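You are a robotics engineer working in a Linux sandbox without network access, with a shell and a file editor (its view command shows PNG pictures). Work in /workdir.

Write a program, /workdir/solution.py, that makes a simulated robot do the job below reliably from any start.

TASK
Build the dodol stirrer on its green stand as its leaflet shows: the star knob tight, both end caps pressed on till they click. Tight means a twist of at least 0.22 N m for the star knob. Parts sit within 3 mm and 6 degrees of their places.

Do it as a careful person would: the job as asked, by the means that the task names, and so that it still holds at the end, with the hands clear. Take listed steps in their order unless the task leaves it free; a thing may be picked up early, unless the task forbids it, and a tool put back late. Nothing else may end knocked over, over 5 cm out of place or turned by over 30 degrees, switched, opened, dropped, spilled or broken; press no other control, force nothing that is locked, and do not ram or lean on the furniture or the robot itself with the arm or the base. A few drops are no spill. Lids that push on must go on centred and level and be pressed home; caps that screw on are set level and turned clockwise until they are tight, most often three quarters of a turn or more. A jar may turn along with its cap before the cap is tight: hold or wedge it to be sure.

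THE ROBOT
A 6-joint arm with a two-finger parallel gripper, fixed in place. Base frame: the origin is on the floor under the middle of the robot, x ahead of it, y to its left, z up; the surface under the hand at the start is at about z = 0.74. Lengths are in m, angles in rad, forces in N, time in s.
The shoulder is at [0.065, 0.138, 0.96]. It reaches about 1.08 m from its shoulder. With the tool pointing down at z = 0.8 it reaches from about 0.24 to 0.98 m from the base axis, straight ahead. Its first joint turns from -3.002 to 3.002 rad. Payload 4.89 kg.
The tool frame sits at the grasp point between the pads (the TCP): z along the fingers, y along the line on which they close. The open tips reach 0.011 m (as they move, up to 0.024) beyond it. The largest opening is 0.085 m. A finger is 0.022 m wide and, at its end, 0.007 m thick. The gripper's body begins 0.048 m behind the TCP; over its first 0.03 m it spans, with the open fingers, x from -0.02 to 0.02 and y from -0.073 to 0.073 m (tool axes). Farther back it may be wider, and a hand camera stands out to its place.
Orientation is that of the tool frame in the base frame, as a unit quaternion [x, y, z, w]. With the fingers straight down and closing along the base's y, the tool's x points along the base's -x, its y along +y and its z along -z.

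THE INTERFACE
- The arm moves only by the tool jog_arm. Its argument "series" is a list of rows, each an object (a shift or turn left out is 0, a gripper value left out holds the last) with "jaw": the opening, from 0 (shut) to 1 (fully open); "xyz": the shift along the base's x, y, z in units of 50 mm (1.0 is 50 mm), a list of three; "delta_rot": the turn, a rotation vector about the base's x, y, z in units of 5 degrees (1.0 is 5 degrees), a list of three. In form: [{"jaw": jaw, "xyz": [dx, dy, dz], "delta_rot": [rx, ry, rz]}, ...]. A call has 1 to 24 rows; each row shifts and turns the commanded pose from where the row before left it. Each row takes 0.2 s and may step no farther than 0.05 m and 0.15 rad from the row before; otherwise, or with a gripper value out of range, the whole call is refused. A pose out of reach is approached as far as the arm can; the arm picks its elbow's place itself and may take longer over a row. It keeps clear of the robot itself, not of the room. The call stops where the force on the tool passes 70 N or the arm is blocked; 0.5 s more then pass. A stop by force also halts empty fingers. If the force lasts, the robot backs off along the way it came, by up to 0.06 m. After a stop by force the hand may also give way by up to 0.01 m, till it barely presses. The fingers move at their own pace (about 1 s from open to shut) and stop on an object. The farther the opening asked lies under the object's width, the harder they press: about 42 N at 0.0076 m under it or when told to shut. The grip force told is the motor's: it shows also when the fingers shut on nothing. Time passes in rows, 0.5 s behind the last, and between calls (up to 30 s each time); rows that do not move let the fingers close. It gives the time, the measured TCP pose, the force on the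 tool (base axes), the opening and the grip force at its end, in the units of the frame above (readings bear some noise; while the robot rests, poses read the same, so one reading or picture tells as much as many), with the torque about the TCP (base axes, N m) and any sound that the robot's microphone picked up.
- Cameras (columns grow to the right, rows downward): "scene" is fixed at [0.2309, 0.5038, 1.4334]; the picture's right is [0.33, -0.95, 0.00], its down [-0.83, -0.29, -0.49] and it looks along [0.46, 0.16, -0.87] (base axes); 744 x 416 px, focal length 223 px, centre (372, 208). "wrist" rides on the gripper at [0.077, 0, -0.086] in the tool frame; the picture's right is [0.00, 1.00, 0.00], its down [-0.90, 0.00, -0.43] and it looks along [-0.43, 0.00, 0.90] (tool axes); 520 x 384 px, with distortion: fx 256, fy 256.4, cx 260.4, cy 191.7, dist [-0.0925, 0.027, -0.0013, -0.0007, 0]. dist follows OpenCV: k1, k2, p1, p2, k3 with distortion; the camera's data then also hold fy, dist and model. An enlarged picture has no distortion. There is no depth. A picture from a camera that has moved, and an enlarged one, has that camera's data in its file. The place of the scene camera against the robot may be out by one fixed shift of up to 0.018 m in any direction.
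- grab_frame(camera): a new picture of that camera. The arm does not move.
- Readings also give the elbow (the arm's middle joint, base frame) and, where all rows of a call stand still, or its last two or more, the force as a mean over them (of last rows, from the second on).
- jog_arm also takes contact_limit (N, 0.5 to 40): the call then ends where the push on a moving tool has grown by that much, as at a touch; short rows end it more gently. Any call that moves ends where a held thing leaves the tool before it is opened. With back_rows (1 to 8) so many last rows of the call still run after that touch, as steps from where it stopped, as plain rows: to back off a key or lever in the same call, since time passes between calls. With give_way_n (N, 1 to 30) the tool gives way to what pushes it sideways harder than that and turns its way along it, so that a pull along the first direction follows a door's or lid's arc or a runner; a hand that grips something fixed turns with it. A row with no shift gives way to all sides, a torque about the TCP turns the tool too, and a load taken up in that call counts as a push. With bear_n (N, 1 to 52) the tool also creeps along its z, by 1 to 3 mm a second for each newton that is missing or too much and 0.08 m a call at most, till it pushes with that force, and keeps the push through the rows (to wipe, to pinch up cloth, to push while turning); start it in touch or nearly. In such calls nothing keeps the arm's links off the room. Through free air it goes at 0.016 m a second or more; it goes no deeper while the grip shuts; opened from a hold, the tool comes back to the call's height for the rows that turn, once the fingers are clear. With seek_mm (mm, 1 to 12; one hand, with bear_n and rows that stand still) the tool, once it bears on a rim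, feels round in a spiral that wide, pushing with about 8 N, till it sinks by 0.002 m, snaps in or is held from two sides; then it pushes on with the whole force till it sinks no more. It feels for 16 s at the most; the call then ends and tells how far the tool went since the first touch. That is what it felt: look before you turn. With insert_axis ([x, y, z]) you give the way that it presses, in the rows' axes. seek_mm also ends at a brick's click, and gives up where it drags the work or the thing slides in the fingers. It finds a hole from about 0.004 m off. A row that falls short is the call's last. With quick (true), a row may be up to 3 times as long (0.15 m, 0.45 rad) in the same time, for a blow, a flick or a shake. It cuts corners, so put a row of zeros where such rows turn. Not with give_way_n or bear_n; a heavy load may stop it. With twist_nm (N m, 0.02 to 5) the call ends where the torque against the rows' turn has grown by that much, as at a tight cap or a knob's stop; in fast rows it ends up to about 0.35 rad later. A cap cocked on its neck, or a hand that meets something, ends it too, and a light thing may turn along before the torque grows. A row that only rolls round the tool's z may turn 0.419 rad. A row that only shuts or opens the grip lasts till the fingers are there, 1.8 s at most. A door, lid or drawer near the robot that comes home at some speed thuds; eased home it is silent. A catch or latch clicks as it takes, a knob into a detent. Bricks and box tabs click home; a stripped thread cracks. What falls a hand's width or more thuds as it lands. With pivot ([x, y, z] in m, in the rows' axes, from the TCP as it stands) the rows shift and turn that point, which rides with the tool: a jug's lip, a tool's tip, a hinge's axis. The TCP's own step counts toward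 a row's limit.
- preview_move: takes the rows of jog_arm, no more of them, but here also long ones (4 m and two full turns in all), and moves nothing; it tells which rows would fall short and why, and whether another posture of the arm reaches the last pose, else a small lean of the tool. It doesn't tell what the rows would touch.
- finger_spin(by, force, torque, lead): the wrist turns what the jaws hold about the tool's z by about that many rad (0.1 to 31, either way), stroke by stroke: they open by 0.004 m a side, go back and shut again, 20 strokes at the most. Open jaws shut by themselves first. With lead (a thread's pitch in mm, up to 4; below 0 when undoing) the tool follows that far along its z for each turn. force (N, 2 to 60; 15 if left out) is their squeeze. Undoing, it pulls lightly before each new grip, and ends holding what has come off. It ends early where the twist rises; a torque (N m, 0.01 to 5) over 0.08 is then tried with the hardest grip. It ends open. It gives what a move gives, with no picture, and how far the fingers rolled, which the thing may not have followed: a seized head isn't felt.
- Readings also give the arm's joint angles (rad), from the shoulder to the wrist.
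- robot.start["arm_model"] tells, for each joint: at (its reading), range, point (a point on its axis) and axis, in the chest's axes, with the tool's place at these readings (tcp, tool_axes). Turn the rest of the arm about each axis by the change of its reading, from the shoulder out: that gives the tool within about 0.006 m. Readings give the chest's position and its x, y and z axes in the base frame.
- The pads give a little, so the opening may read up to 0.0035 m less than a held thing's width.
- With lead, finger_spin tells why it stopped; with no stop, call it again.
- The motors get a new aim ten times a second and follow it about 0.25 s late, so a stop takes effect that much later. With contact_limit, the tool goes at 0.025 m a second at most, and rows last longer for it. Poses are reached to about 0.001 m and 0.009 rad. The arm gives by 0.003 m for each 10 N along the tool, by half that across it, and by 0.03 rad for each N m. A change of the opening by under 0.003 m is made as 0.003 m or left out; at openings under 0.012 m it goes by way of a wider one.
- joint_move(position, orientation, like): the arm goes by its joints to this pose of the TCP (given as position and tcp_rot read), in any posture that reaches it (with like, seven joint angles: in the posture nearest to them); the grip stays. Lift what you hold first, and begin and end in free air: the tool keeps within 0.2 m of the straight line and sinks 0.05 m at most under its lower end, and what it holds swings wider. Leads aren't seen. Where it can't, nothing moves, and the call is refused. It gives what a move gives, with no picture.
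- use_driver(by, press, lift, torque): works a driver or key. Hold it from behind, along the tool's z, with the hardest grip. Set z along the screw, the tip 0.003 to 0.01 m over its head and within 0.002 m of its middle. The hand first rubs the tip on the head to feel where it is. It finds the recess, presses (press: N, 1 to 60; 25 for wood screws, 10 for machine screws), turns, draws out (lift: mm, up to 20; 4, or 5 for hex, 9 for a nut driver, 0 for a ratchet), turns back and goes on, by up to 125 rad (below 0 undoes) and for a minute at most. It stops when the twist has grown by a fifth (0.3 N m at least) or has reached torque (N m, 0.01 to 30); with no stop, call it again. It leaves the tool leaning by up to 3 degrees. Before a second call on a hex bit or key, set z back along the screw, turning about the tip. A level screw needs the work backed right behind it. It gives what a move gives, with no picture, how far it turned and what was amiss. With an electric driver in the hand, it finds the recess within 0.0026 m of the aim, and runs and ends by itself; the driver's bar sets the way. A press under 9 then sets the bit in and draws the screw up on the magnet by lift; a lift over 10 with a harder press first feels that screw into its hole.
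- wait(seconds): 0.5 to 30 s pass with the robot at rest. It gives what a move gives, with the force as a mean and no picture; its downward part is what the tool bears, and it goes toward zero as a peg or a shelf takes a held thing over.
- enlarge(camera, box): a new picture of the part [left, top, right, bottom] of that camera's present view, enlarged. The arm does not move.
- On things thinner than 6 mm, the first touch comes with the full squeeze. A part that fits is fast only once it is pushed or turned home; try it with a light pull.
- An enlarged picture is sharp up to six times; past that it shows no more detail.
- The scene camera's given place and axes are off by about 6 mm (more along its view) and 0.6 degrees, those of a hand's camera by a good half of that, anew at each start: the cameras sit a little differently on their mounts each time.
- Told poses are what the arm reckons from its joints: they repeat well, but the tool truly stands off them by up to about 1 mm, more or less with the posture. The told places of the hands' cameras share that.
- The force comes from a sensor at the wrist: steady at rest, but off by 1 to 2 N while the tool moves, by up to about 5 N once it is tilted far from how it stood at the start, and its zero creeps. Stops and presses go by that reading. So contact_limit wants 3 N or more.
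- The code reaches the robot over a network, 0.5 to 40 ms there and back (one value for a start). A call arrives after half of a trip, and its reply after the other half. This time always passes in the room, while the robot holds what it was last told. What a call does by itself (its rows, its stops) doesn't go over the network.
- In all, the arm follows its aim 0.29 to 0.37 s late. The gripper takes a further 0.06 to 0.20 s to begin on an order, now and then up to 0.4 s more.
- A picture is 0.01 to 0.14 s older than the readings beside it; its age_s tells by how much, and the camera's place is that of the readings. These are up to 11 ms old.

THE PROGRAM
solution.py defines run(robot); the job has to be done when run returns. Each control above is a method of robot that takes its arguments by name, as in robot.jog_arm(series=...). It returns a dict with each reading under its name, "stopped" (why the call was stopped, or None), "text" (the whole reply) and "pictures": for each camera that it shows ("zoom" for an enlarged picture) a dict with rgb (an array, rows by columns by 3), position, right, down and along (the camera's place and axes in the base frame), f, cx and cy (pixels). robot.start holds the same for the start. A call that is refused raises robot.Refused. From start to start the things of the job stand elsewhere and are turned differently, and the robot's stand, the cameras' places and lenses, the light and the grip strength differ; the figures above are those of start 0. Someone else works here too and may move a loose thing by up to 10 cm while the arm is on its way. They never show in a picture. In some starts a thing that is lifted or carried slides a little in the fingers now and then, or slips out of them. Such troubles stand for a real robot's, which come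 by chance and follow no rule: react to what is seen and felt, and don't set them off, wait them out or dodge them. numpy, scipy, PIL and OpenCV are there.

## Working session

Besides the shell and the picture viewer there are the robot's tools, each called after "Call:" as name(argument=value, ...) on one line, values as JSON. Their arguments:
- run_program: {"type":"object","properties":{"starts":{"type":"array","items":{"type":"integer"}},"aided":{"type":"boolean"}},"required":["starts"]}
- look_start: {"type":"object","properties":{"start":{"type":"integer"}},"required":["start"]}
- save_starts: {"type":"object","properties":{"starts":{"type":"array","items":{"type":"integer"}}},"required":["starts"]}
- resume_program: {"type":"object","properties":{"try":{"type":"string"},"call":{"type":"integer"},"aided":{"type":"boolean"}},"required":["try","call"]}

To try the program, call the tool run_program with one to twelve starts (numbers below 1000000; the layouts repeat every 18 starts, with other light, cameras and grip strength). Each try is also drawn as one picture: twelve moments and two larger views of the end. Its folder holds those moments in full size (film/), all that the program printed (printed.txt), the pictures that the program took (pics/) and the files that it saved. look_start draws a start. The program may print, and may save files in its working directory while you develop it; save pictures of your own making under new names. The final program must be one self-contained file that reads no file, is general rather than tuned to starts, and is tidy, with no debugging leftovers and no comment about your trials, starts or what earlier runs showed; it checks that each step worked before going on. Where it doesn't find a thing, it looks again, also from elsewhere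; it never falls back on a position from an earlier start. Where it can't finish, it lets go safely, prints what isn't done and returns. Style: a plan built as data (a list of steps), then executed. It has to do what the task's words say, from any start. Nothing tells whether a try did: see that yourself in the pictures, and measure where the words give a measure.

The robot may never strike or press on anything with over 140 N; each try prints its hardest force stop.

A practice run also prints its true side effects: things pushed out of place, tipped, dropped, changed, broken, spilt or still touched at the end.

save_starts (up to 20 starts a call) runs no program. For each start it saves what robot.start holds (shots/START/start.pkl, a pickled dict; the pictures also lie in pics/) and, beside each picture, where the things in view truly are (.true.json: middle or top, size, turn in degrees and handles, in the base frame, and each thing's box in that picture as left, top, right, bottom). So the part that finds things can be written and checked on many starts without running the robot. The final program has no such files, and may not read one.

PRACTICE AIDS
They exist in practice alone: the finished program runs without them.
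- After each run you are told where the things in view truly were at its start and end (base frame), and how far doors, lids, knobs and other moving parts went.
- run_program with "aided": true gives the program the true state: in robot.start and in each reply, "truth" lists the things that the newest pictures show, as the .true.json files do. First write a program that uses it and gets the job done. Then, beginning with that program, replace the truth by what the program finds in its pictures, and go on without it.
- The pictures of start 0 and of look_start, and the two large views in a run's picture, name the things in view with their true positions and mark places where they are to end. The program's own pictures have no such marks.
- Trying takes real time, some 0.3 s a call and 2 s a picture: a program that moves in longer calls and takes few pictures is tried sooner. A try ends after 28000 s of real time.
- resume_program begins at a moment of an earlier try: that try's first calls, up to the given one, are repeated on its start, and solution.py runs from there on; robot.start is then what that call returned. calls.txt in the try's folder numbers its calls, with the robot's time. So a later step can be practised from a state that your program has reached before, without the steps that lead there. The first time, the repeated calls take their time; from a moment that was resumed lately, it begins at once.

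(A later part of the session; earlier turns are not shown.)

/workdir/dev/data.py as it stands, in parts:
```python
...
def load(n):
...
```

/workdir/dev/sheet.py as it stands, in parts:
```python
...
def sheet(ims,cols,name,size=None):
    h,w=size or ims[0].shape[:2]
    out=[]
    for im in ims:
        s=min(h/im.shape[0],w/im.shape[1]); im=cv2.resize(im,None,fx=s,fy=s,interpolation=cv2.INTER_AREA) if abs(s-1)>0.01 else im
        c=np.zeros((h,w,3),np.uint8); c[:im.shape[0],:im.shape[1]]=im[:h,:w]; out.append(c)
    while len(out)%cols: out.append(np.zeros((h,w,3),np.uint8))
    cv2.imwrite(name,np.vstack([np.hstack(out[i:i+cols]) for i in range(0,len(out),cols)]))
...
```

```bash
cd /workdir/runs; cut -c1-210 011_start40/log.txt | head -150; cat ../dev/sheet.py
```

```text
  26 found parts board 0.63 <345.4 -19.9 0.0 h0.1 t0.0> level
  26 found pan 0.48 <-238.2 -66.8 0.3 h78.3 t0.0>
  26 found gear arm 0.73 <119.8 -241.7 1.7 h-171.6 t0.3>
  26 found large gear 0.57 <263.8 -327.4 -0.4 h120.6 t0.5>
  26 found small gear 0.57 <396.4 -83.0 10.0 h43.4 t0.0> level
  26 found brass bush 0.72 <158.7 -167.6 0.1 h48.0 t1.3>
  26 found yellow end cap 0.66 <519.0 -14.7 1.1 h40.1 t5.9>
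  26 found blue end cap 0.72 <271.7 -135.5 8.3 h47.8 t2.9>
  26 found star knob 0.31 <-253.9 37.0 9.9 h171.7 t66.6>
  26 found paddle 0.82 <260.7 123.4 10.6 h-180.0 t3.1>
  26 found paddle 0.71 <88.1 -67.4 30.8 h62.7 t101.1>
  26 found paddle 0.65 <69.7 82.1 13.9 h-79.5 t85.3>
  26 found crank 0.58 <480.8 -130.2 7.8 h-32.8 t5.1>
  26 found paddle shaft 0.60 <441.4 120.5 10.0 h110.2 t0.0> level
  26 stock 1 missing [] mount [-0.02 -0.37 -0.16] [-0.94 -0.02 -4.01] walls 577.5 350.5
  26 pick paddle 3.82 w 50.0 slant 60.0 to <260.1 30.1 10.0 h0.1 t0.0> False
  63 observe paddle 0.85 0.96 1.30 #2
  63    now <88.0 -67.5 30.7 h62.3 t101.3>
  64 observe paddle 0.85 0.94 1.67 #3
  64    now <87.9 -67.4 30.6 h62.3 t101.1>
  67 down None -0.11 [0.34 -0.07 -0.11] [-1.00 -1.20 2.70]
  69 shut 50.0 26.8 [-1.10 -1.40 2.80]
  71 hold paddle 0.81 [-0.30 -0.10 -0.42] [-0.21 0.44 0.28] 50.0 #4
  71      0.75 [-0.48 -0.03 -0.13] [-0.13 0.46 0.19]
  76 hold paddle 0.74 [0.51 0.04 4.09] [0.30 -4.88 -0.25] 50.0 #5
  76 parent parts board 0.68 [-0.51 0.29 -0.00] 0.24 #6
  77 hold paddle 0.74 [0.51 0.01 -0.60] [0.03 -0.69 0.03] 50.0 #7
  77      0.70 [0.07 -0.02 0.05] [-0.02 -0.21 0.03]
  77 parent parts board 0.82 [-0.18 -0.15 -0.00] -0.23 #8
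  82 lower None [1.10 0.89 6.50] [1.10 0.20 4.20] [-0.41 0.44 0.12]
  86 observe paddle 0.80 0.97 1.13 #9
  86    now <259.7 33.2 8.0 h-179.4 t0.0> level
  86 pick paddle 3.75 w 50.0 slant 52.5 to <259.5 74.7 10.0 h0.1 t0.0> False
  92 observe paddle 0.79 0.87 1.71 #10
  92    now <69.6 82.0 13.7 h-80.3 t84.5>
  93 observe paddle 0.82 0.86 0.89 #11
  93    now <69.6 82.0 13.7 h-80.4 t84.5>
  96 down None 0.06 [0.55 0.20 0.07] [0.10 1.10 0.90]
  98 shut 50.0 26.7 [0.10 0.90 1.00]
 100 hold paddle 0.76 [0.42 -0.03 0.50] [0.53 -0.74 -0.19] 50.0 #12
 100      0.72 [0.63 -0.21 0.10] [0.21 -0.71 -0.23]
 104 hold paddle 0.70 [-1.71 0.10 1.43] [0.01 1.61 -0.09] 50.0 #13
 104      0.65 [-0.22 0.05 0.06] [0.00 -0.03 -0.01]
 104 parent parts board 0.82 [-0.29 -0.61 -0.00] 0.23 #14
 105 hold paddle 0.65 [-1.79 -0.00 1.65] [0.24 2.22 0.25] 50.0 #15
 105 parent parts board 0.80 [-0.18 -0.21 -0.00] 0.09 #16
 108 lower stopped in row 7: the held thing left the tool; the commanded pose is now the measured one [0.63 0.27 33.0] [0.90 0.50 4.00] [-0.46 0.43 0.09]
 126 seek None [-0.40 0.77 18.3] [1.80 -4.80 12.0] 1391, 1.235] | joints allow a turn about the tool's z of: [3.142, -2.793] | the tool went since the first touch: [-0.0016, 0.0003, 0.0] | chest position: [-0.0
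 134 seek stopped in row 2: it sank and bears again, or is held from two sides; the commanded pose is now the measured one [-4.65 -3.92 9.95] [0.00 -0.20 3.70] ouch: [-0.0045, -0.005, -0.0082] | chest position:
 138 observe paddle 0.84 1.00 2.67 #17
 138    now <260.3 77.1 10.0 h-179.5 t1.7>
 138 pick pan 0.25 w 10.0 slant 0.00 to <-0.0 -0.0 10.0 h0.0 t0.0> True
 143 observe pan 0.76 0.77 1.77 #18
 143    now <-238.9 -66.8 -0.0 h78.4 t0.0> level
 144 observe pan 0.76 0.75 2.46 #19
 144    now <-239.1 -66.7 -0.0 h78.5 t0.0> level
 147 down None 0.60 [-0.38 0.24 0.60] [0.40 0.30 0.40]
 148 shut 10.0 27.2 [1.00 0.30 0.90]
 150 hold pan 0.67 [-1.55 0.06 -0.57] [-0.03 0.08 -0.02] 10.0 #20
 150      0.60 [-1.23 0.07 -0.08] [0.07 -0.17 0.00]
 153 hold pan 0.77 [-0.33 0.02 -0.59] [-0.09 0.24 -0.03] 10.0 #21
 153      0.76 [-0.05 0.05 -0.05] [0.03 -0.03 -0.00]
 153 parent stand 0.00 [0.00 0.00 0.00] 0.00 #22
 154 hold pan 0.88 [-0.19 0.01 -0.17] [-0.06 0.28 -0.04] 10.0 #23
 154      0.75 [-0.00 0.02 -0.04] [0.00 -0.02 -0.00]
 154 parent stand 0.00 [0.00 0.00 0.00] 0.00 #24
 158 lower None [0.29 0.01 0.17] [-0.30 -0.30 0.50] [-0.10 -0.01 0.02]
 161 verify pan 0.78 [-0.03 -0.74 -0.34] [-0.02 -0.54 1.17] #25
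 161 parent pan 0.72 [-0.26 -0.77 -0.00] 0.86 #26
 161 pick paddle shaft 0.90 w 12.0 slant 7.50 to <0.4 -0.7 14.5 h0.0 t0.0> True
 165 observe paddle shaft 0.66 1.00 2.36 #27
 165    now <441.5 121.1 8.0 h110.5 t0.0> level
 166 observe paddle shaft 0.64 1.00 2.78 #28
 166    now <441.0 120.4 8.0 h110.4 t0.0> level
 170 down None -0.66 [0.33 0.03 -0.66] [0.50 0.20 0.60]
 172 shut 12.0 27.0 [0.60 0.40 0.80]
 174 hold paddle shaft 0.58 [0.43 -0.08 -1.30] [-0.12 -0.22 -0.13] 12.0 #29
 174      0.50 [-0.33 -0.00 -0.12] [-0.07 0.07 -0.14]
 178 hold paddle shaft 0.56 [0.78 -0.15 2.38] [-0.02 0.38 -1.52] 12.0 #30
 178 parent pan 0.74 [0.27 0.63 0.00] 0.64 #31
 179 hold paddle shaft 0.62 [1.35 0.10 1.10] [-0.05 -1.38 -0.04] 12.0 #32
 179      0.56 [0.05 -0.03 0.02] [-0.08 -0.08 -0.08]
 179 parent pan 0.69 [0.09 0.08 0.00] 0.20 #33
 183 lower stopped in row 12: the force on the tool changed by as much as was asked; the commanded pose now lies on the row's line, as far along as the tool got [-0.73 -0.70 5.17] [0.50 0.40 -1.50] [-0.01 0.02 
 201 seek None [0.23 1.71 4.47] [-2.50 -2.10 6.40] , 1.2511] | joints allow a turn about the tool's z of: [0.524, -5.411] | the tool went since the first touch: [0.0011, 0.0023, -0.0009] | chest position: [-0.0
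 218 seek None [-2.49 -1.36 3.39] [3.00 -2.60 4.90] , 0.241, 1.254] | joints allow a turn about the tool's z of: [0.524, -5.411] | the tool went since the first touch: [-0.0046, -0.0025, -0.001] | chest positio
 221 verify paddle shaft 0.37 [0.77 -0.07 0.19] [0.32 -0.74 4.30] #34
 221 parent paddle shaft 0.30 [-0.76 -0.62 0.00] 1.77 #35
 221 pick paddle 0.79 w 16.0 slant 0.00 to <48.2 0.5 14.7 h1.8 t0.0> True
 224 observe paddle 0.82 0.96 2.29 #36
 224    now <261.0 74.7 8.0 h179.9 t0.0> level
 224 pick paddle 1.32 w 16.0 slant 0.00 to <48.2 0.5 14.7 h1.8 t0.0> True
 225 observe paddle 0.80 0.99 1.80 #37
 225    now <260.4 76.4 10.2 h-179.8 t1.5>
 225 pick paddle 0.79 w 16.0 slant 0.00 to <48.2 0.5 14.7 h1.8 t0.0> True
 226 observe paddle 0.82 0.98 1.35 #38
 226    now <260.4 76.4 10.2 h-179.8 t1.5>
 227 observe paddle 0.81 0.98 1.46 #39
 227    now <260.3 76.4 10.2 h-179.7 t1.6>
 230 down None 0.13 [0.06 -0.18 0.13] [-0.20 0.20 0.50]
 231 shut 16.0 26.6 [-0.30 0.10 0.80]
 233 hold paddle 0.71 [0.35 0.21 0.40] [1.58 -0.65 0.06] 16.0 #40
 233      0.61 [0.50 -0.08 0.04] [0.48 -0.38 -0.11]
 236 hold paddle 0.80 [-0.29 0.24 0.62] [0.68 -0.63 0.11] 16.0 #41
 236      0.68 [-0.03 0.15 0.05] [0.33 -0.29 0.03]
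 236 parent paddle shaft 0.35 [0.61 0.90 -0.00] 0.35 #42
 237 hold paddle 0.83 [-0.15 0.09 0.38] [0.45 -0.19 0.13] 16.0 #43
 237      0.76 [0.02 0.03 0.04] [0.24 -0.09 0.03]
 237 parent paddle shaft 0.45 [-0.38 -0.38 -0.00] 1.99 #44
 240 lower stopped in row 4: the force on the tool changed by as much as was asked; the commanded pose now lies on the row's line, as far along as the tool got [0.56 -0.23 49.4] [0.00 -0.20 1.10] [0.05 -0.02 0.
 257 seek None [2.91 0.83 48.7] [-2.00 1.60 7.30] , 1.2799] | joints allow a turn about the tool's z of: [1.571, -4.538] | the tool went since the first touch: [0.0027, 0.0009, -0.0006] | chest position: [-0.00
 274 seek None [5.37 -1.12 48.5] [0.60 2.00 6.30]  1.2801] | joints allow a turn about the tool's z of: [1.571, -4.538] | the tool went since the first touch: [0.0025, -0.0022, -0.0002] | chest position: [-0.00
 277 verify paddle 0.29 [-0.35 7.87 -0.13] [3.22 -3.91 8.39] #45
 277 parent paddle 0.22 [-0.58 1.93 -0.00] 4.30 #46
 277 pick paddle 0.73 w 16.0 slant 0.00 to <-27.2 39.5 14.7 h124.1 t0.0> True
 280 observe paddle 0.77 0.94 1.81 #47
 280    now <259.3 122.5 12.3 h-179.7 t3.1>
 281 observe paddle 0.78 0.95 4.77 #48
 281    now <254.2 120.1 12.4 h-179.5 t4.6>
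 281 TROUBLE paddle the paddle has moved
 283 gone star knob
 283 found star knob 0.52 <-64.2 -42.1 22.3 h-58.0 t89.7>
 283 stock 49 missing [] mount [-0.02 -0.37 -0.16] [-0.94 -0.02 -4.01] walls 577.5 350.5
 283 pick paddle 1.15 w 16.0 slant 0.00 to <-27.2 39.5 14.7 h124.1 t0.0> True
 312 observe paddle 0.76 0.95 6.14 #50
 312    now <261.5 28.3 8.0 h179.9 t0.0> level
 312 pick paddle 1.14 w 16.0 slant 0.00 to <-27.2 39.5 14.7 h124.1 t0.0> True
 313 observe paddle 0.75 0.98 1.79 #51
 313    now <261.2 28.5 8.0 h-179.9 t0.0> level
 314 observe paddle 0.81 0.96 1.69 #52
 314    now <261.3 28.7 8.0 h-179.9 t0.0> level
 317 down None 0.07 [0.10 -0.39 0.07] [-0.30 0.20 1.50]
 318 shut 16.0 27.0 [-0.40 0.10 1.60]
 320 hold paddle 0.75 [0.28 -0.08 -1.24] [0.01 0.47 -0.12] 16.0 #53
 320      0.66 [0.22 -0.10 -0.10] [0.01 -0.40 -0.03]
 331 hold paddle 0.82 [-0.38 0.08 -0.82] [0.10 1.11 0.03] 16.0 #54
 331      0.76 [-0.67 0.04 -0.06] [0.03 0.62 -0.00]
 331 parent paddle shaft 0.27 [-0.45 0.96 0.00] 1.00 #55
 333 hold paddle 0.84 [0.40 0.05 -0.82] [0.09 0.42 0.01] 16.0 #56
 333      0.78 [0.01 0.05 -0.06] [0.04 0.15 0.00]
 333 parent paddle shaft 0.45 [-0.40 0.88 -0.00] 2.56 #57
 336 lower stopped in row 5: the force on the tool changed by as much as was asked; the commanded pose now lies on the row's line, as far along as the tool got [-0.39 1.14 48.6] [0.00 0.10 0.90] [-0.09 -0.01 0.
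 353 seek None [-0.30 -0.51 46.8] [1.60 1.50 7.30]  1.245] | joints allow a turn about the tool's z of: [3.491, -2.443] | the tool went since the first touch: [-0.0002, -0.0025, -0.0015] | chest position: [-0.0
 370 seek None [1.01 1.38 46.7] [-1.70 -0.70 8.60] 89, 1.241] | joints allow a turn about the tool's z of: [3.491, -2.443] | the tool went since the first touch: [0.002, 0.0022, -0.0002] | chest position: [-0.0
 373 verify paddle 0.22 [-0.42 -2.93 -0.06] [1.35 0.29 -5.68] #58
 373 parent paddle 0.18 [-0.61 0.57 0.00] -1.96 #59
 373 pick paddle 0.73 w 16.0 slant 0.00 to <-20.4 -44.3 14.7 h-112.3 t0.0> True
 378 observe paddle 0.80 0.95 1.73 #60
 378    now <256.3 121.6 11.1 h-179.6 t4.1>
 378 pick paddle 0.70 w 16.0 slant 0.00 to <-20.4 -44.3 14.7 h-112.3 t0.0> True
import pickle,sys,cv2,numpy as np
def sheet(ims,cols,name,size=None):
    h,w=size or ims[0].shape[:2]
    out=[]
    for im in ims:
        s=min(h/im.shape[0],w/im.shape[1]); im=cv2.resize(im,None,fx=s,fy=s,interpolation=cv2.INTER_AREA) if abs(s-1)>0.01 else im
        c=np.zeros((h,w,3),np.uint8); c[:im.shape[0],:im.shape[1]]=im[:h,:w]; out.append(c)
    while len(out)%cols: out.append(np.zeros((h,w,3),np.uint8))
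    cv2.imwrite(name,np.vstack([np.hstack(out[i:i+cols]) for i in range(0,len(out),cols)]))
if __name__=='__main__':
    log=pickle.load(open(sys.argv[1],'rb')); idx=eval(sys.argv[2])
    ims=[]
    for i in idx:
        im=log[i]['pic']['rgb'][:,:,::-1].copy(); cv2.putText(im,str(i),(5,20),0,0.7,(0,0,255),2); ims.append(im)
    sheet(ims,int(sys.argv[3]) if len(sys.argv)>3 else 3,'/workdir/tmp/s.png',(384,520))
```

```bash
cd /workdir/dev; cat > ov.py <<'EOF'
"""python ov.py RUN n1 n2 ... [c=cols] : contact sheet of debug overlays"""
import sys,cv2,glob
from sheet import sheet
run=glob.glob('/workdir/runs/'+sys.argv[1]+'*')[0]
cols=[int(a[2:]) for a in sys.argv if a.startswith('c=')]
ns=[int(a) for a in sys.argv[2:] if a.isdigit()]
c=cols[0] if cols else 2 if len(ns)<=4 else 3
w=min(1560//c,1040)
sheet([cv2.imread(f'{run}/dbg/{n:03d}.jpg') for n in ns],min(c,len(ns)),'/workdir/tmp/s.png',(int(w*384/520),w))
EOF
python ov.py 011_start40 32 34 42 44; ls ../runs/011_start40 ../runs/011_start40/film | head -40
```

```text
../runs/011_start40:
calls.txt
dbg
film
film.png
log.txt
pics
printed.txt
solution.py

../runs/011_start40/film:
00_0s.png
01_18s.png
02_67s.png
03_92s.png
04_127s.png
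05_154s.png
06_179s.png
07_230s.png
08_310s.png
09_374s.png
10_463s.png
11_549s.png
```

View /workdir/tmp/s.png

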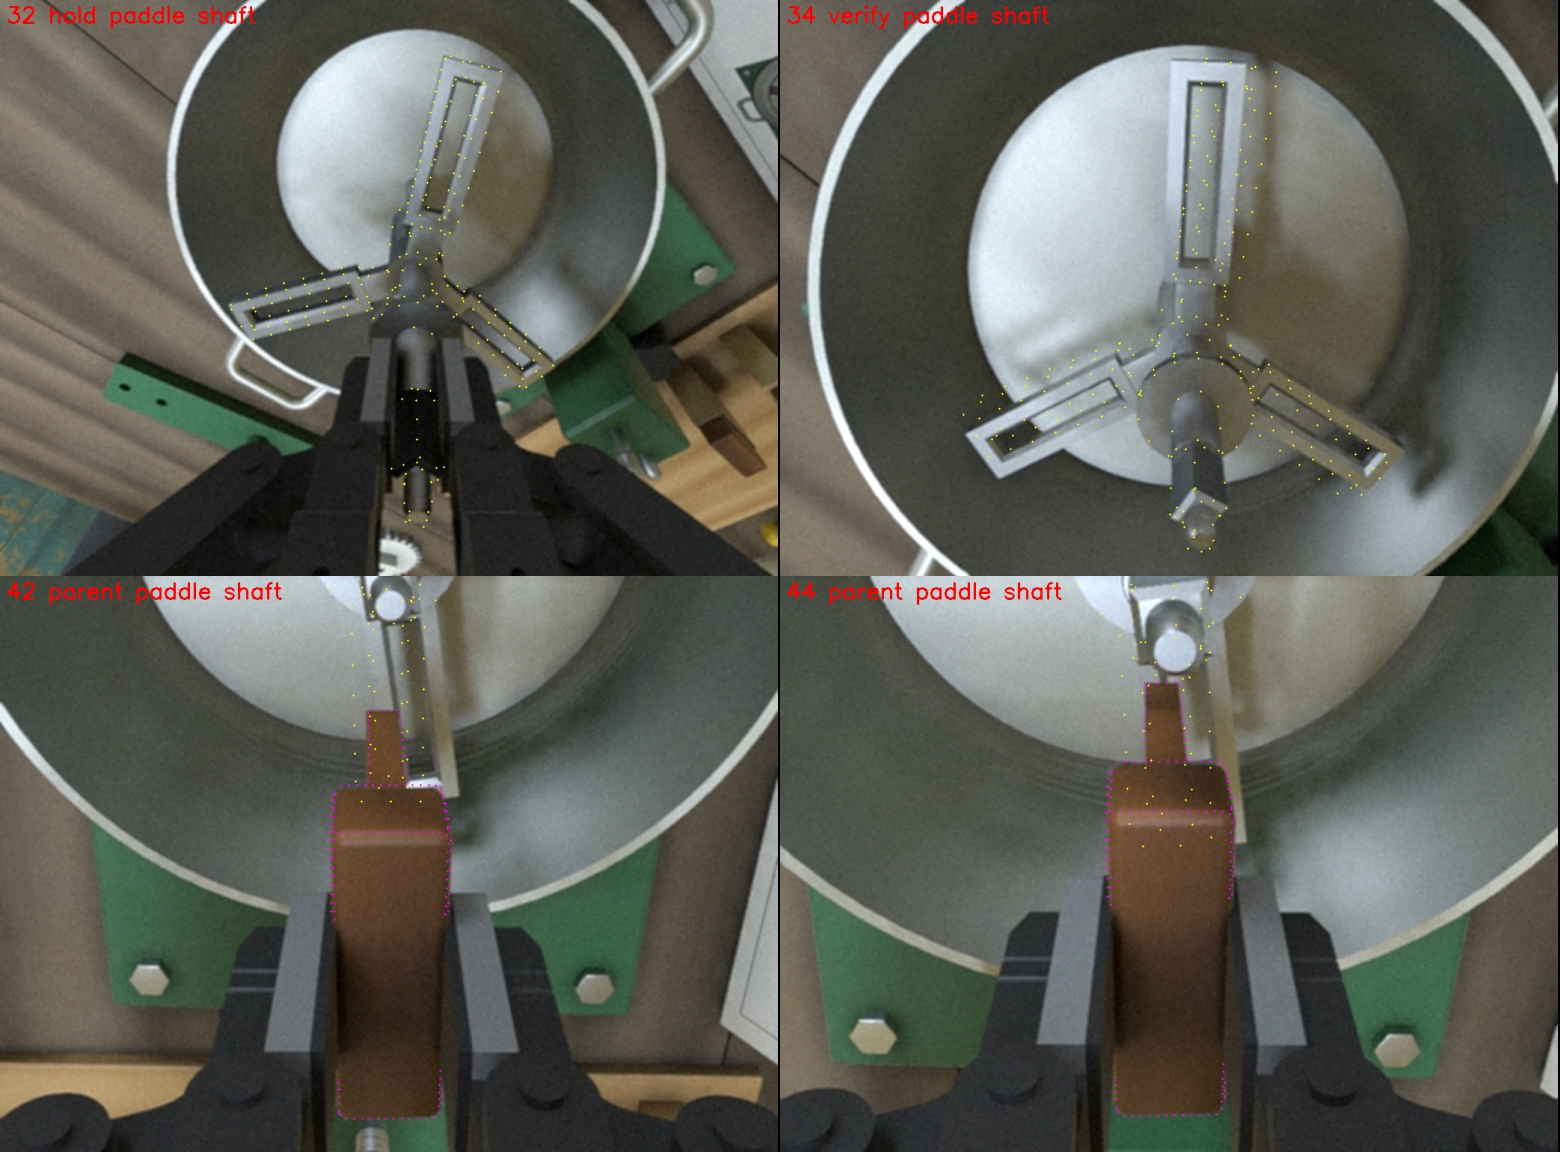

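```bash
cd /workdir/dev; cat data.py t10.py t11.py; python - <<'EOF'
import pickle
d=pickle.load(open('/workdir/runs/010_start34/log.pkl','rb'))
t=d['start']['truth']
print(type(t)); 
for e in (t if isinstance(t,list) else list(t.items()))[:30]: print(str(e)[:330])
EOF
sed -n 1,12p ../runs/011_start40/calls.txt | cut -c1-200
```

```text
"""survey datasets (development only)"""
import glob,time,json
from measure import *
from p6_motion import *
NAMES={'stirrer pan':PAN,'paddle shaft':SHAFT,'stirrer paddle':PADDLE,'gear arm':ARM,'brass bush':BUSH,'large gear':LARGE,'small gear':SMALL,'crank':CRANK,'star knob':KNOB,'yellow end cap':YELLOW,'blue end cap':BLUE}
GOOD=[18,19,20,21,22,23,24,25,26,28,30,32,34,35,36,37,38]
def load(n):
    D=pickle.load(open(sorted(glob.glob(f'/workdir/runs/0*_start{n}/log.pkl'))[-1],'rb'))
    mounts={'wrist':Camera(),'scene':Camera(0.3)}; arm=Arm(D['start']); views=[]
    for l in D['log']:
        v=View(l['pic'],mounts[l['cam']]); v.tag=l['tag']; v.cam=l['cam']; v.tool=l['T']
        if v.cam=='wrist': v.hidden=apply(inv(CAMERA),Hand.at(l['w']).faces)
        else: v.hidden=apply(inv(v.camera),arm.faces(l['q'],l['w']))
        views.append(v)
    truth=[t for t in json.load(open(f'/workdir/shots/{n%18}/pics/000_scene.true.json'))['things'] if t['name'] in NAMES]
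    return D['start'],mounts,views,truth
from data import *
def stock(n,verbose=False):
    st,cams,views,truth=load(n); t0=time.time()
    v=View(st['pictures']['scene'],cams['scene']); v.hidden=apply(inv(v.camera),Arm(st).faces(np.delete(st['joint angles'],2),0.085))
    room=Room(None); room.things=[]
    Ts=find(STAND,[v],room,table_grid(shift(0,0,TABLE_Z),(-1.05,1.05),(-1.05,1.05)))[0][1]
    W=[v for v in views if v.cam=='wrist']; sc=[v for v in views if v.cam=='scene']
    F=spin(heading(Ts),(*Ts[:2,3],TABLE_Z))
    cams['wrist'].table=table_tone(W[:4],F); cams['scene'].table=table_tone(sc,F)
    s,T=sighting(STAND,apply(Ts,STAND.shape.middle),W,room,'upright',0.04); T[2,3]=TABLE_Z
    stand=Thing(STAND,T); room=Room(stand)
    calibrate([stand],W,[cams['wrist']],[6,4,3,2,1.5,1,0.7],room)
    cams['scene'].mount=inv(v.told)@stand.T@inv(Ts)@v.told
    calibrate([stand],views,list(cams.values()),[4,3,2,1],room)
    region=table_grid(room.frame,(-0.6,0.62),(-0.47,0.34)); sc={}
    room.things.append(Thing(LEAFLET,find_leaflet(views[:5],room.frame))); L=inv(room.frame)@room.things[-1].T
    for kind in (BOARD,PAN,ARM,LARGE,SMALL,BUSH,YELLOW,BLUE,KNOB,PADDLE,CRANK,SHAFT):
        t1=time.time()
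        for s,T in find(kind,views,room,region,3 if kind is PADDLE else 1):
            th=Thing(kind,T); th.score=s; room.things.append(th)
        if verbose: print(kind.name,round(time.time()-t1,1),end=', ')
        if kind is LARGE:
            marks=[t for t in room.things if t.kind is not LEAFLET and tilt(t.T)<2*DEG]
            for t in marks:
                z=min((0,0.008,0.01),key=lambda z:abs(TABLE_Z+z-t.T[2,3])) if t.kind is LARGE else 0
                t.T=spin(heading(t.T),(*t.T[:2,3],TABLE_Z+z))
            calibrate(marks,views,list(cams.values()),[3,2,1.5,1,0.7,0.5],room)
    line=''
    for t in truth:
        k=NAMES[t['name']]; c=np.array(t['centre']); ths=room.all(k)
        if not ths: line+=' MISS:'+k.name; continue
        mids=[(th,apply(th.T@spin(a*2*np.pi/3 if k is SHAFT else 0),th.kind.shape.middle+(0.0143*EX if k is SHAFT else 0))) for th in ths for a in range(3)]
        th,m=min(mids,key=lambda e:np.linalg.norm(e[1]-c)); e=np.linalg.norm(m-c)*1000; dt=abs(tilt(th.T)/DEG-t['tilt'])
        line+=' %s%s %.2f/%.1f/%d'%('!!' if e>3.5 or dt>5 else '',k.name[:2]+k.name[-1],th.score,e,dt)
    x=table_edge(views[:5],room.frame,(0.42,0.75),(-0.42,0.3)); y=table_edge(views[:5],room.frame@spin(np.pi/2),(0.22,0.5),(-0.5,-0.28))
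    line+=' L%s B%s wall %.3f %.3f'%(np.r_[L[:2,3]*1000,heading(L)/DEG].round(),[round(float(t.score),2) for t in room.all(BOARD)],x,y)
    m=cams['wrist'].mount
    print(n,line,(rotvec(m)/DEG).round(2),(m[:3,3]*1000).round(1),round(time.time()-t0),'s',flush=True)
    pickle.dump(dict(things=[(t.kind.name,t.T) for t in room.things],side=x,mounts={k:c.mount for k,c in cams.items()},table={k:c.table for k,c in cams.items()}),open(f'/workdir/tmp/room{n}.pkl','wb'))
    return room,views
if __name__=='__main__':
    for n in (map(int,sys.argv[1:]) if len(sys.argv)>1 else GOOD): room,views=stock(n,len(sys.argv)==2)
    if len(sys.argv)==2: sheet([draw(v,[(t.kind.shape,t.T) for t in room.things]) for v in views[:4]],2,'/workdir/tmp/s.png',(480,990))
from data import *
KINDS={k.name:k for k in (STAND,BOARD,LEAFLET,*NAMES.values())}
def room_of(n):
    st,cams,views,truth=load(n); D=pickle.load(open(f'/workdir/tmp/room{n}.pkl','rb'))
    for k in cams: cams[k].mount=D['mounts'][k]; cams[k].table=D['table'][k]
    things=[Thing(KINDS[a],T) for a,T in D['things']]; room=Room(things[0]); room.things=things; room.side=D['side']; room.back=0.354; room.unseen_height=0
    return st,cams,views,truth,room
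if __name__=='__main__':
    ims=[]
    for n in (22,25):
        st,cams,views,truth,room=room_of(n)
        L=room.one(LEAFLET); print((inv(room.frame)@L.T)[:3,3],heading(inv(room.frame)@L.T)/DEG,[v.tag+v.cam for v in views])
        ims+=[draw(v,[(LEAFLET.shape,L.T)]) for v in (views[4],views[5],views[7])]
    sheet(ims,3,'/workdir/tmp/s.png',(450,640))
<class 'list'>
{'name': 'stirrer pan', 'centre': [0.221, 0.861, 0.776], 'size': [0.207, 0.269, 0.072], 'yaw': 37.0, 'tilt': 0, 'foot_top_z': [0.74, 0.812]}
{'name': 'paddle shaft', 'centre': [0.792, 0.488, 0.821], 'size': [0.121, 0.139, 0.146], 'yaw': -45.0, 'tilt': 0, 'foot_top_z': [0.748, 0.894]}
{'name': 'stirrer paddle', 'centre': [0.819, 0.637, 0.746], 'size': [0.05, 0.016, 0.064], 'yaw': -165.0, 'tilt': 83, 'foot_top_z': [0.734, 0.758]}
{'name': 'stirrer paddle', 'centre': [0.491, 0.709, 0.756], 'size': [0.05, 0.016, 0.064], 'yaw': 170.0, 'tilt': 83, 'foot_top_z': [0.744, 0.768]}
{'name': 'stirrer paddle', 'centre': [0.649, 0.678, 0.754], 'size': [0.05, 0.016, 0.064], 'yaw': 43.0, 'tilt': 83, 'foot_top_z': [0.734, 0.773]}
{'name': 'gear arm', 'centre': [0.317, 0.515, 0.786], 'size': [0.206, 0.044, 0.092], 'yaw': -94.0, 'tilt': 0, 'foot_top_z': [0.74, 0.832]}
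{'name': 'brass bush', 'centre': [0.591, 0.327, 0.759], 'size': [0.031, 0.031, 0.023], 'yaw': -147.0, 'tilt': 0, 'foot_top_z': [0.748, 0.771]}
{'name': 'large gear', 'centre': [0.519, 0.403, 0.759], 'size': [0.089, 0.089, 0.022], 'yaw': 38.0, 'tilt': 0, 'foot_top_z': [0.748, 0.77]}
{'name': 'small gear', 'centre': [0.689, 0.209, 0.769], 'size': [0.041, 0.041, 0.058], 'yaw': -48.0, 'tilt': 0, 'foot_top_z': [0.74, 0.798]}
{'name': 'crank', 'centre': [0.502, 0.57, 0.774], 'size': [0.078, 0.027, 0.048], 'yaw': 64.0, 'tilt': 0, 'foot_top_z': [0.75, 0.798]}
{'name': 'star knob', 'centre': [0.433, 0.613, 0.763], 'size': [0.039, 0.034, 0.027], 'yaw': 77.0, 'tilt': 0, 'foot_top_z': [0.75, 0.777]}
{'name': 'yellow end cap', 'centre': [0.559, 0.666, 0.758], 'size': [0.018, 0.018, 0.016], 'yaw': -13.0, 'tilt': 0, 'foot_top_z': [0.75, 0.766]}
{'name': 'blue end cap', 'centre': [0.769, 0.313, 0.748], 'size': [0.018, 0.018, 0.016], 'yaw': 70.0, 'tilt': 0, 'foot_top_z': [0.74, 0.756]}
1 0.0 s enlarge
2 3.6 s jog_arm
3 3.6 s enlarge
4 3.6 s enlarge
5 3.7 s enlarge
6 3.7 s enlarge
7 3.7 s enlarge
8 3.7 s enlarge
9 5.8 s jog_arm
10 5.8 s enlarge
11 5.8 s enlarge
12 5.8 s enlarge
```

```bash
cd /workdir/runs; cut -c1-170 011_start41/log.txt | grep -v '^ *[0-9]*      0\.' | head -120
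```

```text
  26 found parts board 0.67 <345.5 -20.0 0.0 h0.1 t0.0> level
  26 found pan 0.49 <-306.9 -143.6 0.4 h99.0 t0.0>
  26 found gear arm 0.78 <-57.1 -260.0 1.1 h-3.3 t0.3>
  26 found large gear 0.53 <430.4 -202.0 8.8 h172.3 t9.8>
  26 found small gear 0.59 <265.6 190.3 -0.2 h133.7 t0.4>
  26 found brass bush 0.76 <218.0 -259.0 0.3 h93.3 t1.3>
  26 found yellow end cap 0.83 <315.6 -225.3 1.3 h93.0 t3.5>
  26 found blue end cap 0.84 <522.1 -243.4 0.7 h91.4 t3.2>
  26 found star knob 0.78 <54.6 -21.6 10.3 h129.9 t5.0>
  26 found paddle 0.74 <122.6 -176.1 2.9 h-177.9 t84.0>
  26 found paddle 0.72 <146.6 71.6 13.4 h-116.1 t84.8>
  26 found paddle 0.61 <206.1 48.0 0.1 h90.7 t17.4>
  26 found crank 0.71 <305.5 -108.1 8.4 h-134.8 t0.6>
  26 found paddle shaft 0.58 <460.9 70.8 9.8 h-172.2 t0.5>
  26 stock 1 missing [] mount [-0.25 -0.54 -0.16] [-1.24 2.15 3.84] walls 574.5 350.5
  26 pick star knob 0.17 w 35.6 slant 0.00 to <-189.0 7.0 0.0 h90.0 t0.0> False
  58 observe star knob 0.87 0.65 1.21 #2
  58    now <53.2 -22.6 10.0 h130.6 t0.0> level
  60 observe star knob 0.85 0.56 0.86 #3
  60    now <53.1 -22.6 10.0 h130.6 t0.0> level
  63 down None 0.43 [0.05 -0.22 0.43] [0.20 0.50 -0.30]
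  64 shut 38.8 43.9 [0.00 0.10 0.40]
  68 TROUBLE pan a bad grip on the star knob
  70 gone paddle shaft
  70 found paddle shaft 0.67 <316.2 336.7 30.4 h129.4 t67.1>
  70 stock 4 missing [] mount [-0.25 -0.54 -0.16] [-1.24 2.15 3.84] walls 574.5 350.5
  70 pick star knob 0.16 w 35.6 slant 0.00 to <-189.0 7.0 0.0 h90.0 t0.0> False
 103 observe star knob 0.85 0.68 0.50 #5
 103    now <53.1 -22.7 10.0 h130.6 t0.0> level
 105 observe star knob 0.85 0.54 0.79 #6
 105    now <53.2 -22.7 10.0 h130.6 t0.0> level
 108 down None 0.03 [0.32 0.21 0.03] [0.00 0.40 0.20]
 109 shut 38.8 43.9 [0.00 0.60 0.30]
 112 TROUBLE pan a bad grip on the star knob
 114 stock 7 missing [] mount [-0.25 -0.54 -0.16] [-1.24 2.15 3.84] walls 574.5 350.5
 114 pick star knob 0.16 w 35.6 slant 0.00 to <-189.0 7.0 0.0 h90.0 t0.0> False
 145 observe star knob 0.84 0.67 0.55 #8
 145    now <53.1 -22.7 10.0 h130.5 t0.0> level
 146 observe star knob 0.84 0.52 0.65 #9
 146    now <53.1 -22.7 10.0 h130.6 t0.0> level
 150 down None -0.27 [-0.10 0.39 -0.27] [0.30 0.50 0.30]
 151 shut 38.8 44.2 [0.30 0.30 0.70]
 155 TROUBLE pan a bad grip on the star knob
 157 stock 10 missing [] mount [-0.25 -0.54 -0.16] [-1.24 2.15 3.84] walls 574.5 350.5
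 157 pick star knob 0.16 w 35.6 slant 0.00 to <-189.0 7.0 0.0 h90.0 t0.0> False
 188 observe star knob 0.84 0.70 0.41 #11
 188    now <53.1 -22.7 10.0 h130.5 t0.0> level
 189 observe star knob 0.85 0.53 0.90 #12
 189    now <53.2 -22.7 10.0 h130.6 t0.0> level
 192 down None 0.03 [-0.52 -0.14 0.03] [0.60 0.20 -0.30]
 194 shut 38.8 42.7 [0.90 0.20 -0.40]
 198 TROUBLE pan a bad grip on the star knob
 200 stock 13 missing [] mount [-0.25 -0.54 -0.16] [-1.24 2.15 3.84] walls 574.5 350.5
 200 pick star knob 0.16 w 35.6 slant 0.00 to <-189.0 7.0 0.0 h90.0 t0.0> False
 231 observe star knob 0.82 0.68 0.84 #14
 231    now <53.2 -22.7 10.0 h130.6 t0.0> level
 233 observe star knob 0.85 0.53 0.80 #15
 233    now <53.3 -22.7 10.0 h130.6 t0.0> level
 236 down None 0.63 [-0.01 -0.28 0.63] [0.00 0.20 -0.10]
 237 shut 38.8 43.5 [-0.30 0.30 0.10]
 240 TROUBLE pan a bad grip on the star knob
 240 END
```

```bash
cd /workdir/dev; python - <<'EOF'
import cv2
from sheet import sheet
a=[cv2.imread(f'/workdir/runs/011_start41/dbg/{n:03d}.jpg') for n in (2,3)]+[cv2.imread(f'/workdir/runs/011_start40/dbg/{n:03d}.jpg') for n in (4,5,15,17)]
sheet(a,3,'/workdir/tmp/s.png',(384,520))
EOF
```

```text
(no output)
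```

View /workdir/tmp/s.png

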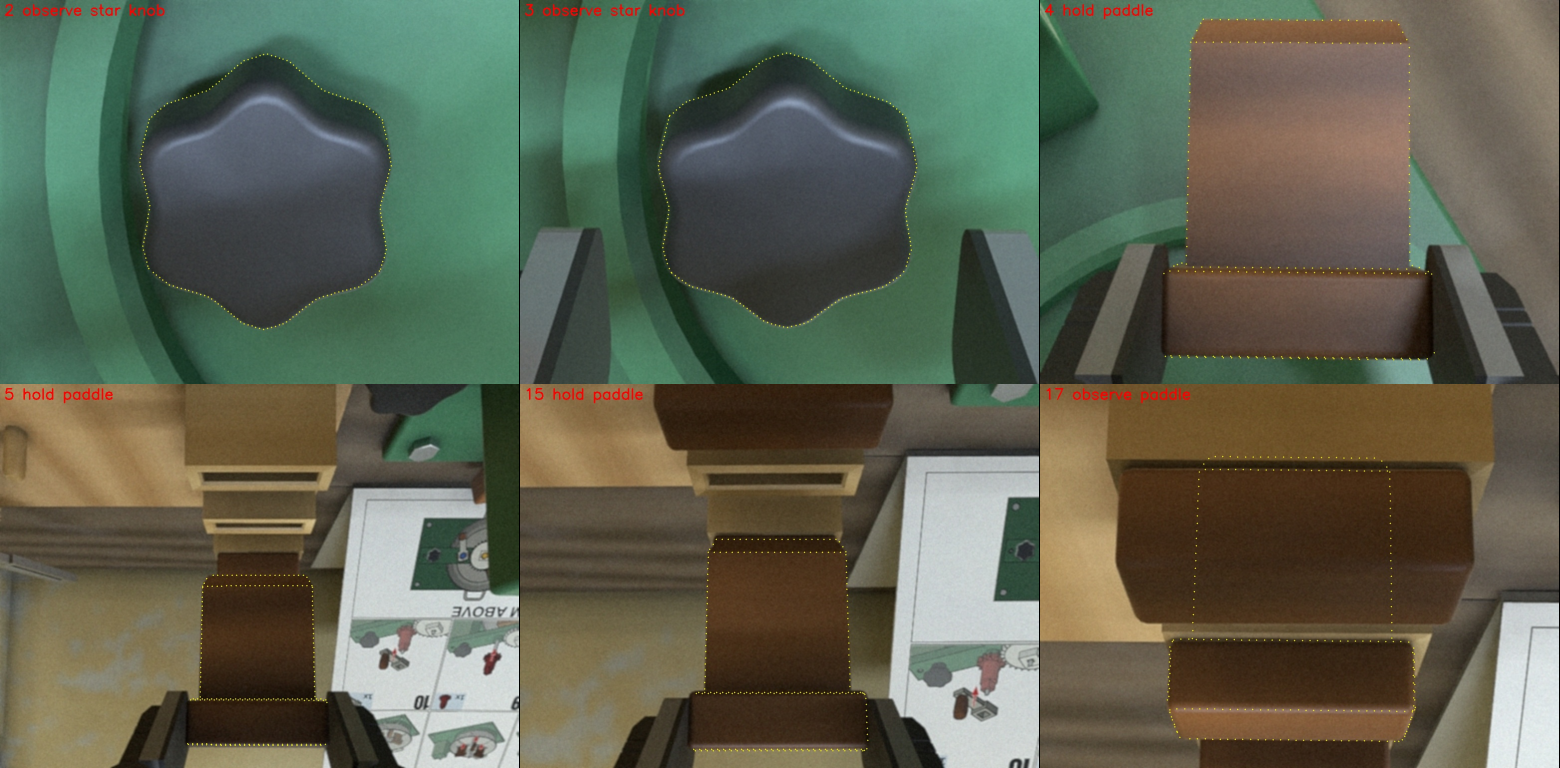

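```bash
cd /workdir/dev; cp -r /workdir/dev /workdir/dev_v1; cat t14.py fake.py; python - <<'EOF'
import json
for n in (3,4,9,10):
    for t in json.load(open(f'/workdir/shots/{n}/pics/000_scene.true.json'))['things']:
        if 'paddle' in t['name'] and (n<5)==('shaft' not in t['name']): print(n,{k:v for k,v in t.items() if k!='box'})
print(json.load(open(f'/workdir/shots/4/pics/000_scene.true.json')).keys())
EOF
```

```text
"""offline check of the planner on the surveyed rooms"""
from t11 import *
import p8_survey, p9_work
from p9_work import *
for m in (p8_survey,p9_work): m.note=lambda *a,**k:None
class R: pass
V=len(sys.argv)==2; T0=time.time()
def worker(n):
    st,cams,views,truth,room=room_of(n); r=R(); r.start=st; w=Worker(r,leaflet_plan()); w.lookout.room=room; room.back=0.351
    for th in room.things:
        if th.kind not in (STAND,LEAFLET): th.views=views; w.lookout.settle(th)
    return w
def dry(w):
    out=[]
    def pick(thing,choose):
        c,g,pl=choose()
        if g is None: raise Blocked(thing)
        g=grips(thing.kind)[g]; out.append('%s%s %.1f(%d,%d)'%('' if pl.step else '~',thing.kind.name[:2]+thing.kind.name[-1],c,g.width*1000,g.slant/DEG)); V and print(out[-1],round(time.time()-T0),flush=True); w.held=thing; return pl
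    def put(pl):
        w.held.T=pl.T
        if pl.step: pl.step.thing=w.held; w.held.fitted=True
        w.held=None
    w.pick,w.put=pick,put
    for step in w.plan:
        try: w.do(step)
        except Trouble as e:
            out.append('!!%s'%e); th=[t for t in w.room.all(step.kind) if t.loose][-1]; out.append(str((inv(w.room.frame)@th.T)[:3,3].round(3))+' t%d %s'%(tilt(th.T)/DEG,th.level)); th.T=w.seat(step); th.fitted=True; step.thing=th
    return ' | '.join(out)
if __name__=='__main__':
    for n in map(int,sys.argv[1:]):
        t0=time.time(); print(n%18,dry(worker(n)),round(time.time()-t0),'s',flush=True)
"""kinematic stand-in for the robot, to catch plain bugs (development only)"""
import pickle,sys,glob; sys.path.insert(0,'/workdir/dev')
from p2_parts import *
class Fake:
    Refused=RuntimeError
    def __init__(s,n):
        s.start=pickle.load(open(f'/workdir/shots/{n}/start.pkl','rb')) if n<18 else pickle.load(open(glob.glob(f'/workdir/runs/0*_start{n}/log.pkl')[0],'rb'))['start']; s.arm=Arm(s.start); s.t=0; s.w=0.085
        s.T=pose(Rotation.from_quat(s.start['tcp_rot']).as_matrix(),s.start['position'])
    def jog_arm(s,series,**kw):
        assert 1<=len(series)<=24
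        for r in series:
            d=np.array(r['xyz'])*0.05; w=np.array(r['delta_rot'])*5*DEG
            assert np.linalg.norm(d)<=0.05 and np.linalg.norm(w)<=0.15,(d,w)
            s.T=pose(rot(w)@s.T[:3,:3],s.T[:3,3]+d); s.t+=0.2; s.w=r.get('jaw',s.w/0.085)*0.085
        s.t+=0.5
        return {'position':s.T[:3,3],'tcp_rot':Rotation.from_matrix(s.T[:3,:3]).as_quat(),'joint angles':np.insert(s.arm.joints(s.T,-0.04),2,0),'grip_width':s.w,'stopped':None,'time_s':s.t}
    def enlarge(s,camera,box):
        p=dict(s.start['pictures'][camera]); z=p['rgb'].shape[1]/(box[2]-box[0]); assert min(box)>=0
        p.update(f=p['f']*z,cx=(p['cx']-box[0])*z,cy=(p['cy']-box[1])*z); return {'pictures':{'zoom':p}}
if __name__=='__main__':
    import runpy,os; os.chdir('/workdir/tmp')
    for n in sys.argv[1:]: print('START',n); runpy.run_path('/workdir/solution.py')['run'](Fake(int(n)))
3 {'name': 'stirrer paddle', 'centre': [0.526, 0.562, 0.782], 'size': [0.05, 0.016, 0.064], 'yaw': -104.0, 'tilt': 1, 'foot_top_z': [0.75, 0.814]}
3 {'name': 'stirrer paddle', 'centre': [0.714, 0.369, 0.754], 'size': [0.05, 0.016, 0.064], 'yaw': 28.0, 'tilt': 83, 'foot_top_z': [0.742, 0.766]}
3 {'name': 'stirrer paddle', 'centre': [0.636, 0.498, 0.757], 'size': [0.05, 0.016, 0.064], 'yaw': -83.0, 'tilt': 88, 'foot_top_z': [0.746, 0.769]}
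4 {'name': 'stirrer paddle', 'centre': [0.589, 0.637, 0.756], 'size': [0.05, 0.016, 0.064], 'yaw': 53.0, 'tilt': 83, 'foot_top_z': [0.744, 0.768]}
4 {'name': 'stirrer paddle', 'centre': [0.462, 0.567, 0.765], 'size': [0.05, 0.016, 0.064], 'yaw': -165.0, 'tilt': 101, 'foot_top_z': [0.75, 0.78]}
4 {'name': 'stirrer paddle', 'centre': [0.725, 0.548, 0.782], 'size': [0.05, 0.016, 0.064], 'yaw': -45.0, 'tilt': 0, 'foot_top_z': [0.75, 0.814]}
9 {'name': 'paddle shaft', 'centre': [0.864, 0.301, 0.786], 'size': [0.121, 0.139, 0.146], 'yaw': -159.0, 'tilt': 54, 'foot_top_z': [0.671, 0.902]}
10 {'name': 'paddle shaft', 'centre': [0.79, 0.162, 0.814], 'size': [0.121, 0.139, 0.146], 'yaw': 138.0, 'tilt': 36, 'foot_top_z': [0.718, 0.91]}
dict_keys(['time_s', 'things'])
```

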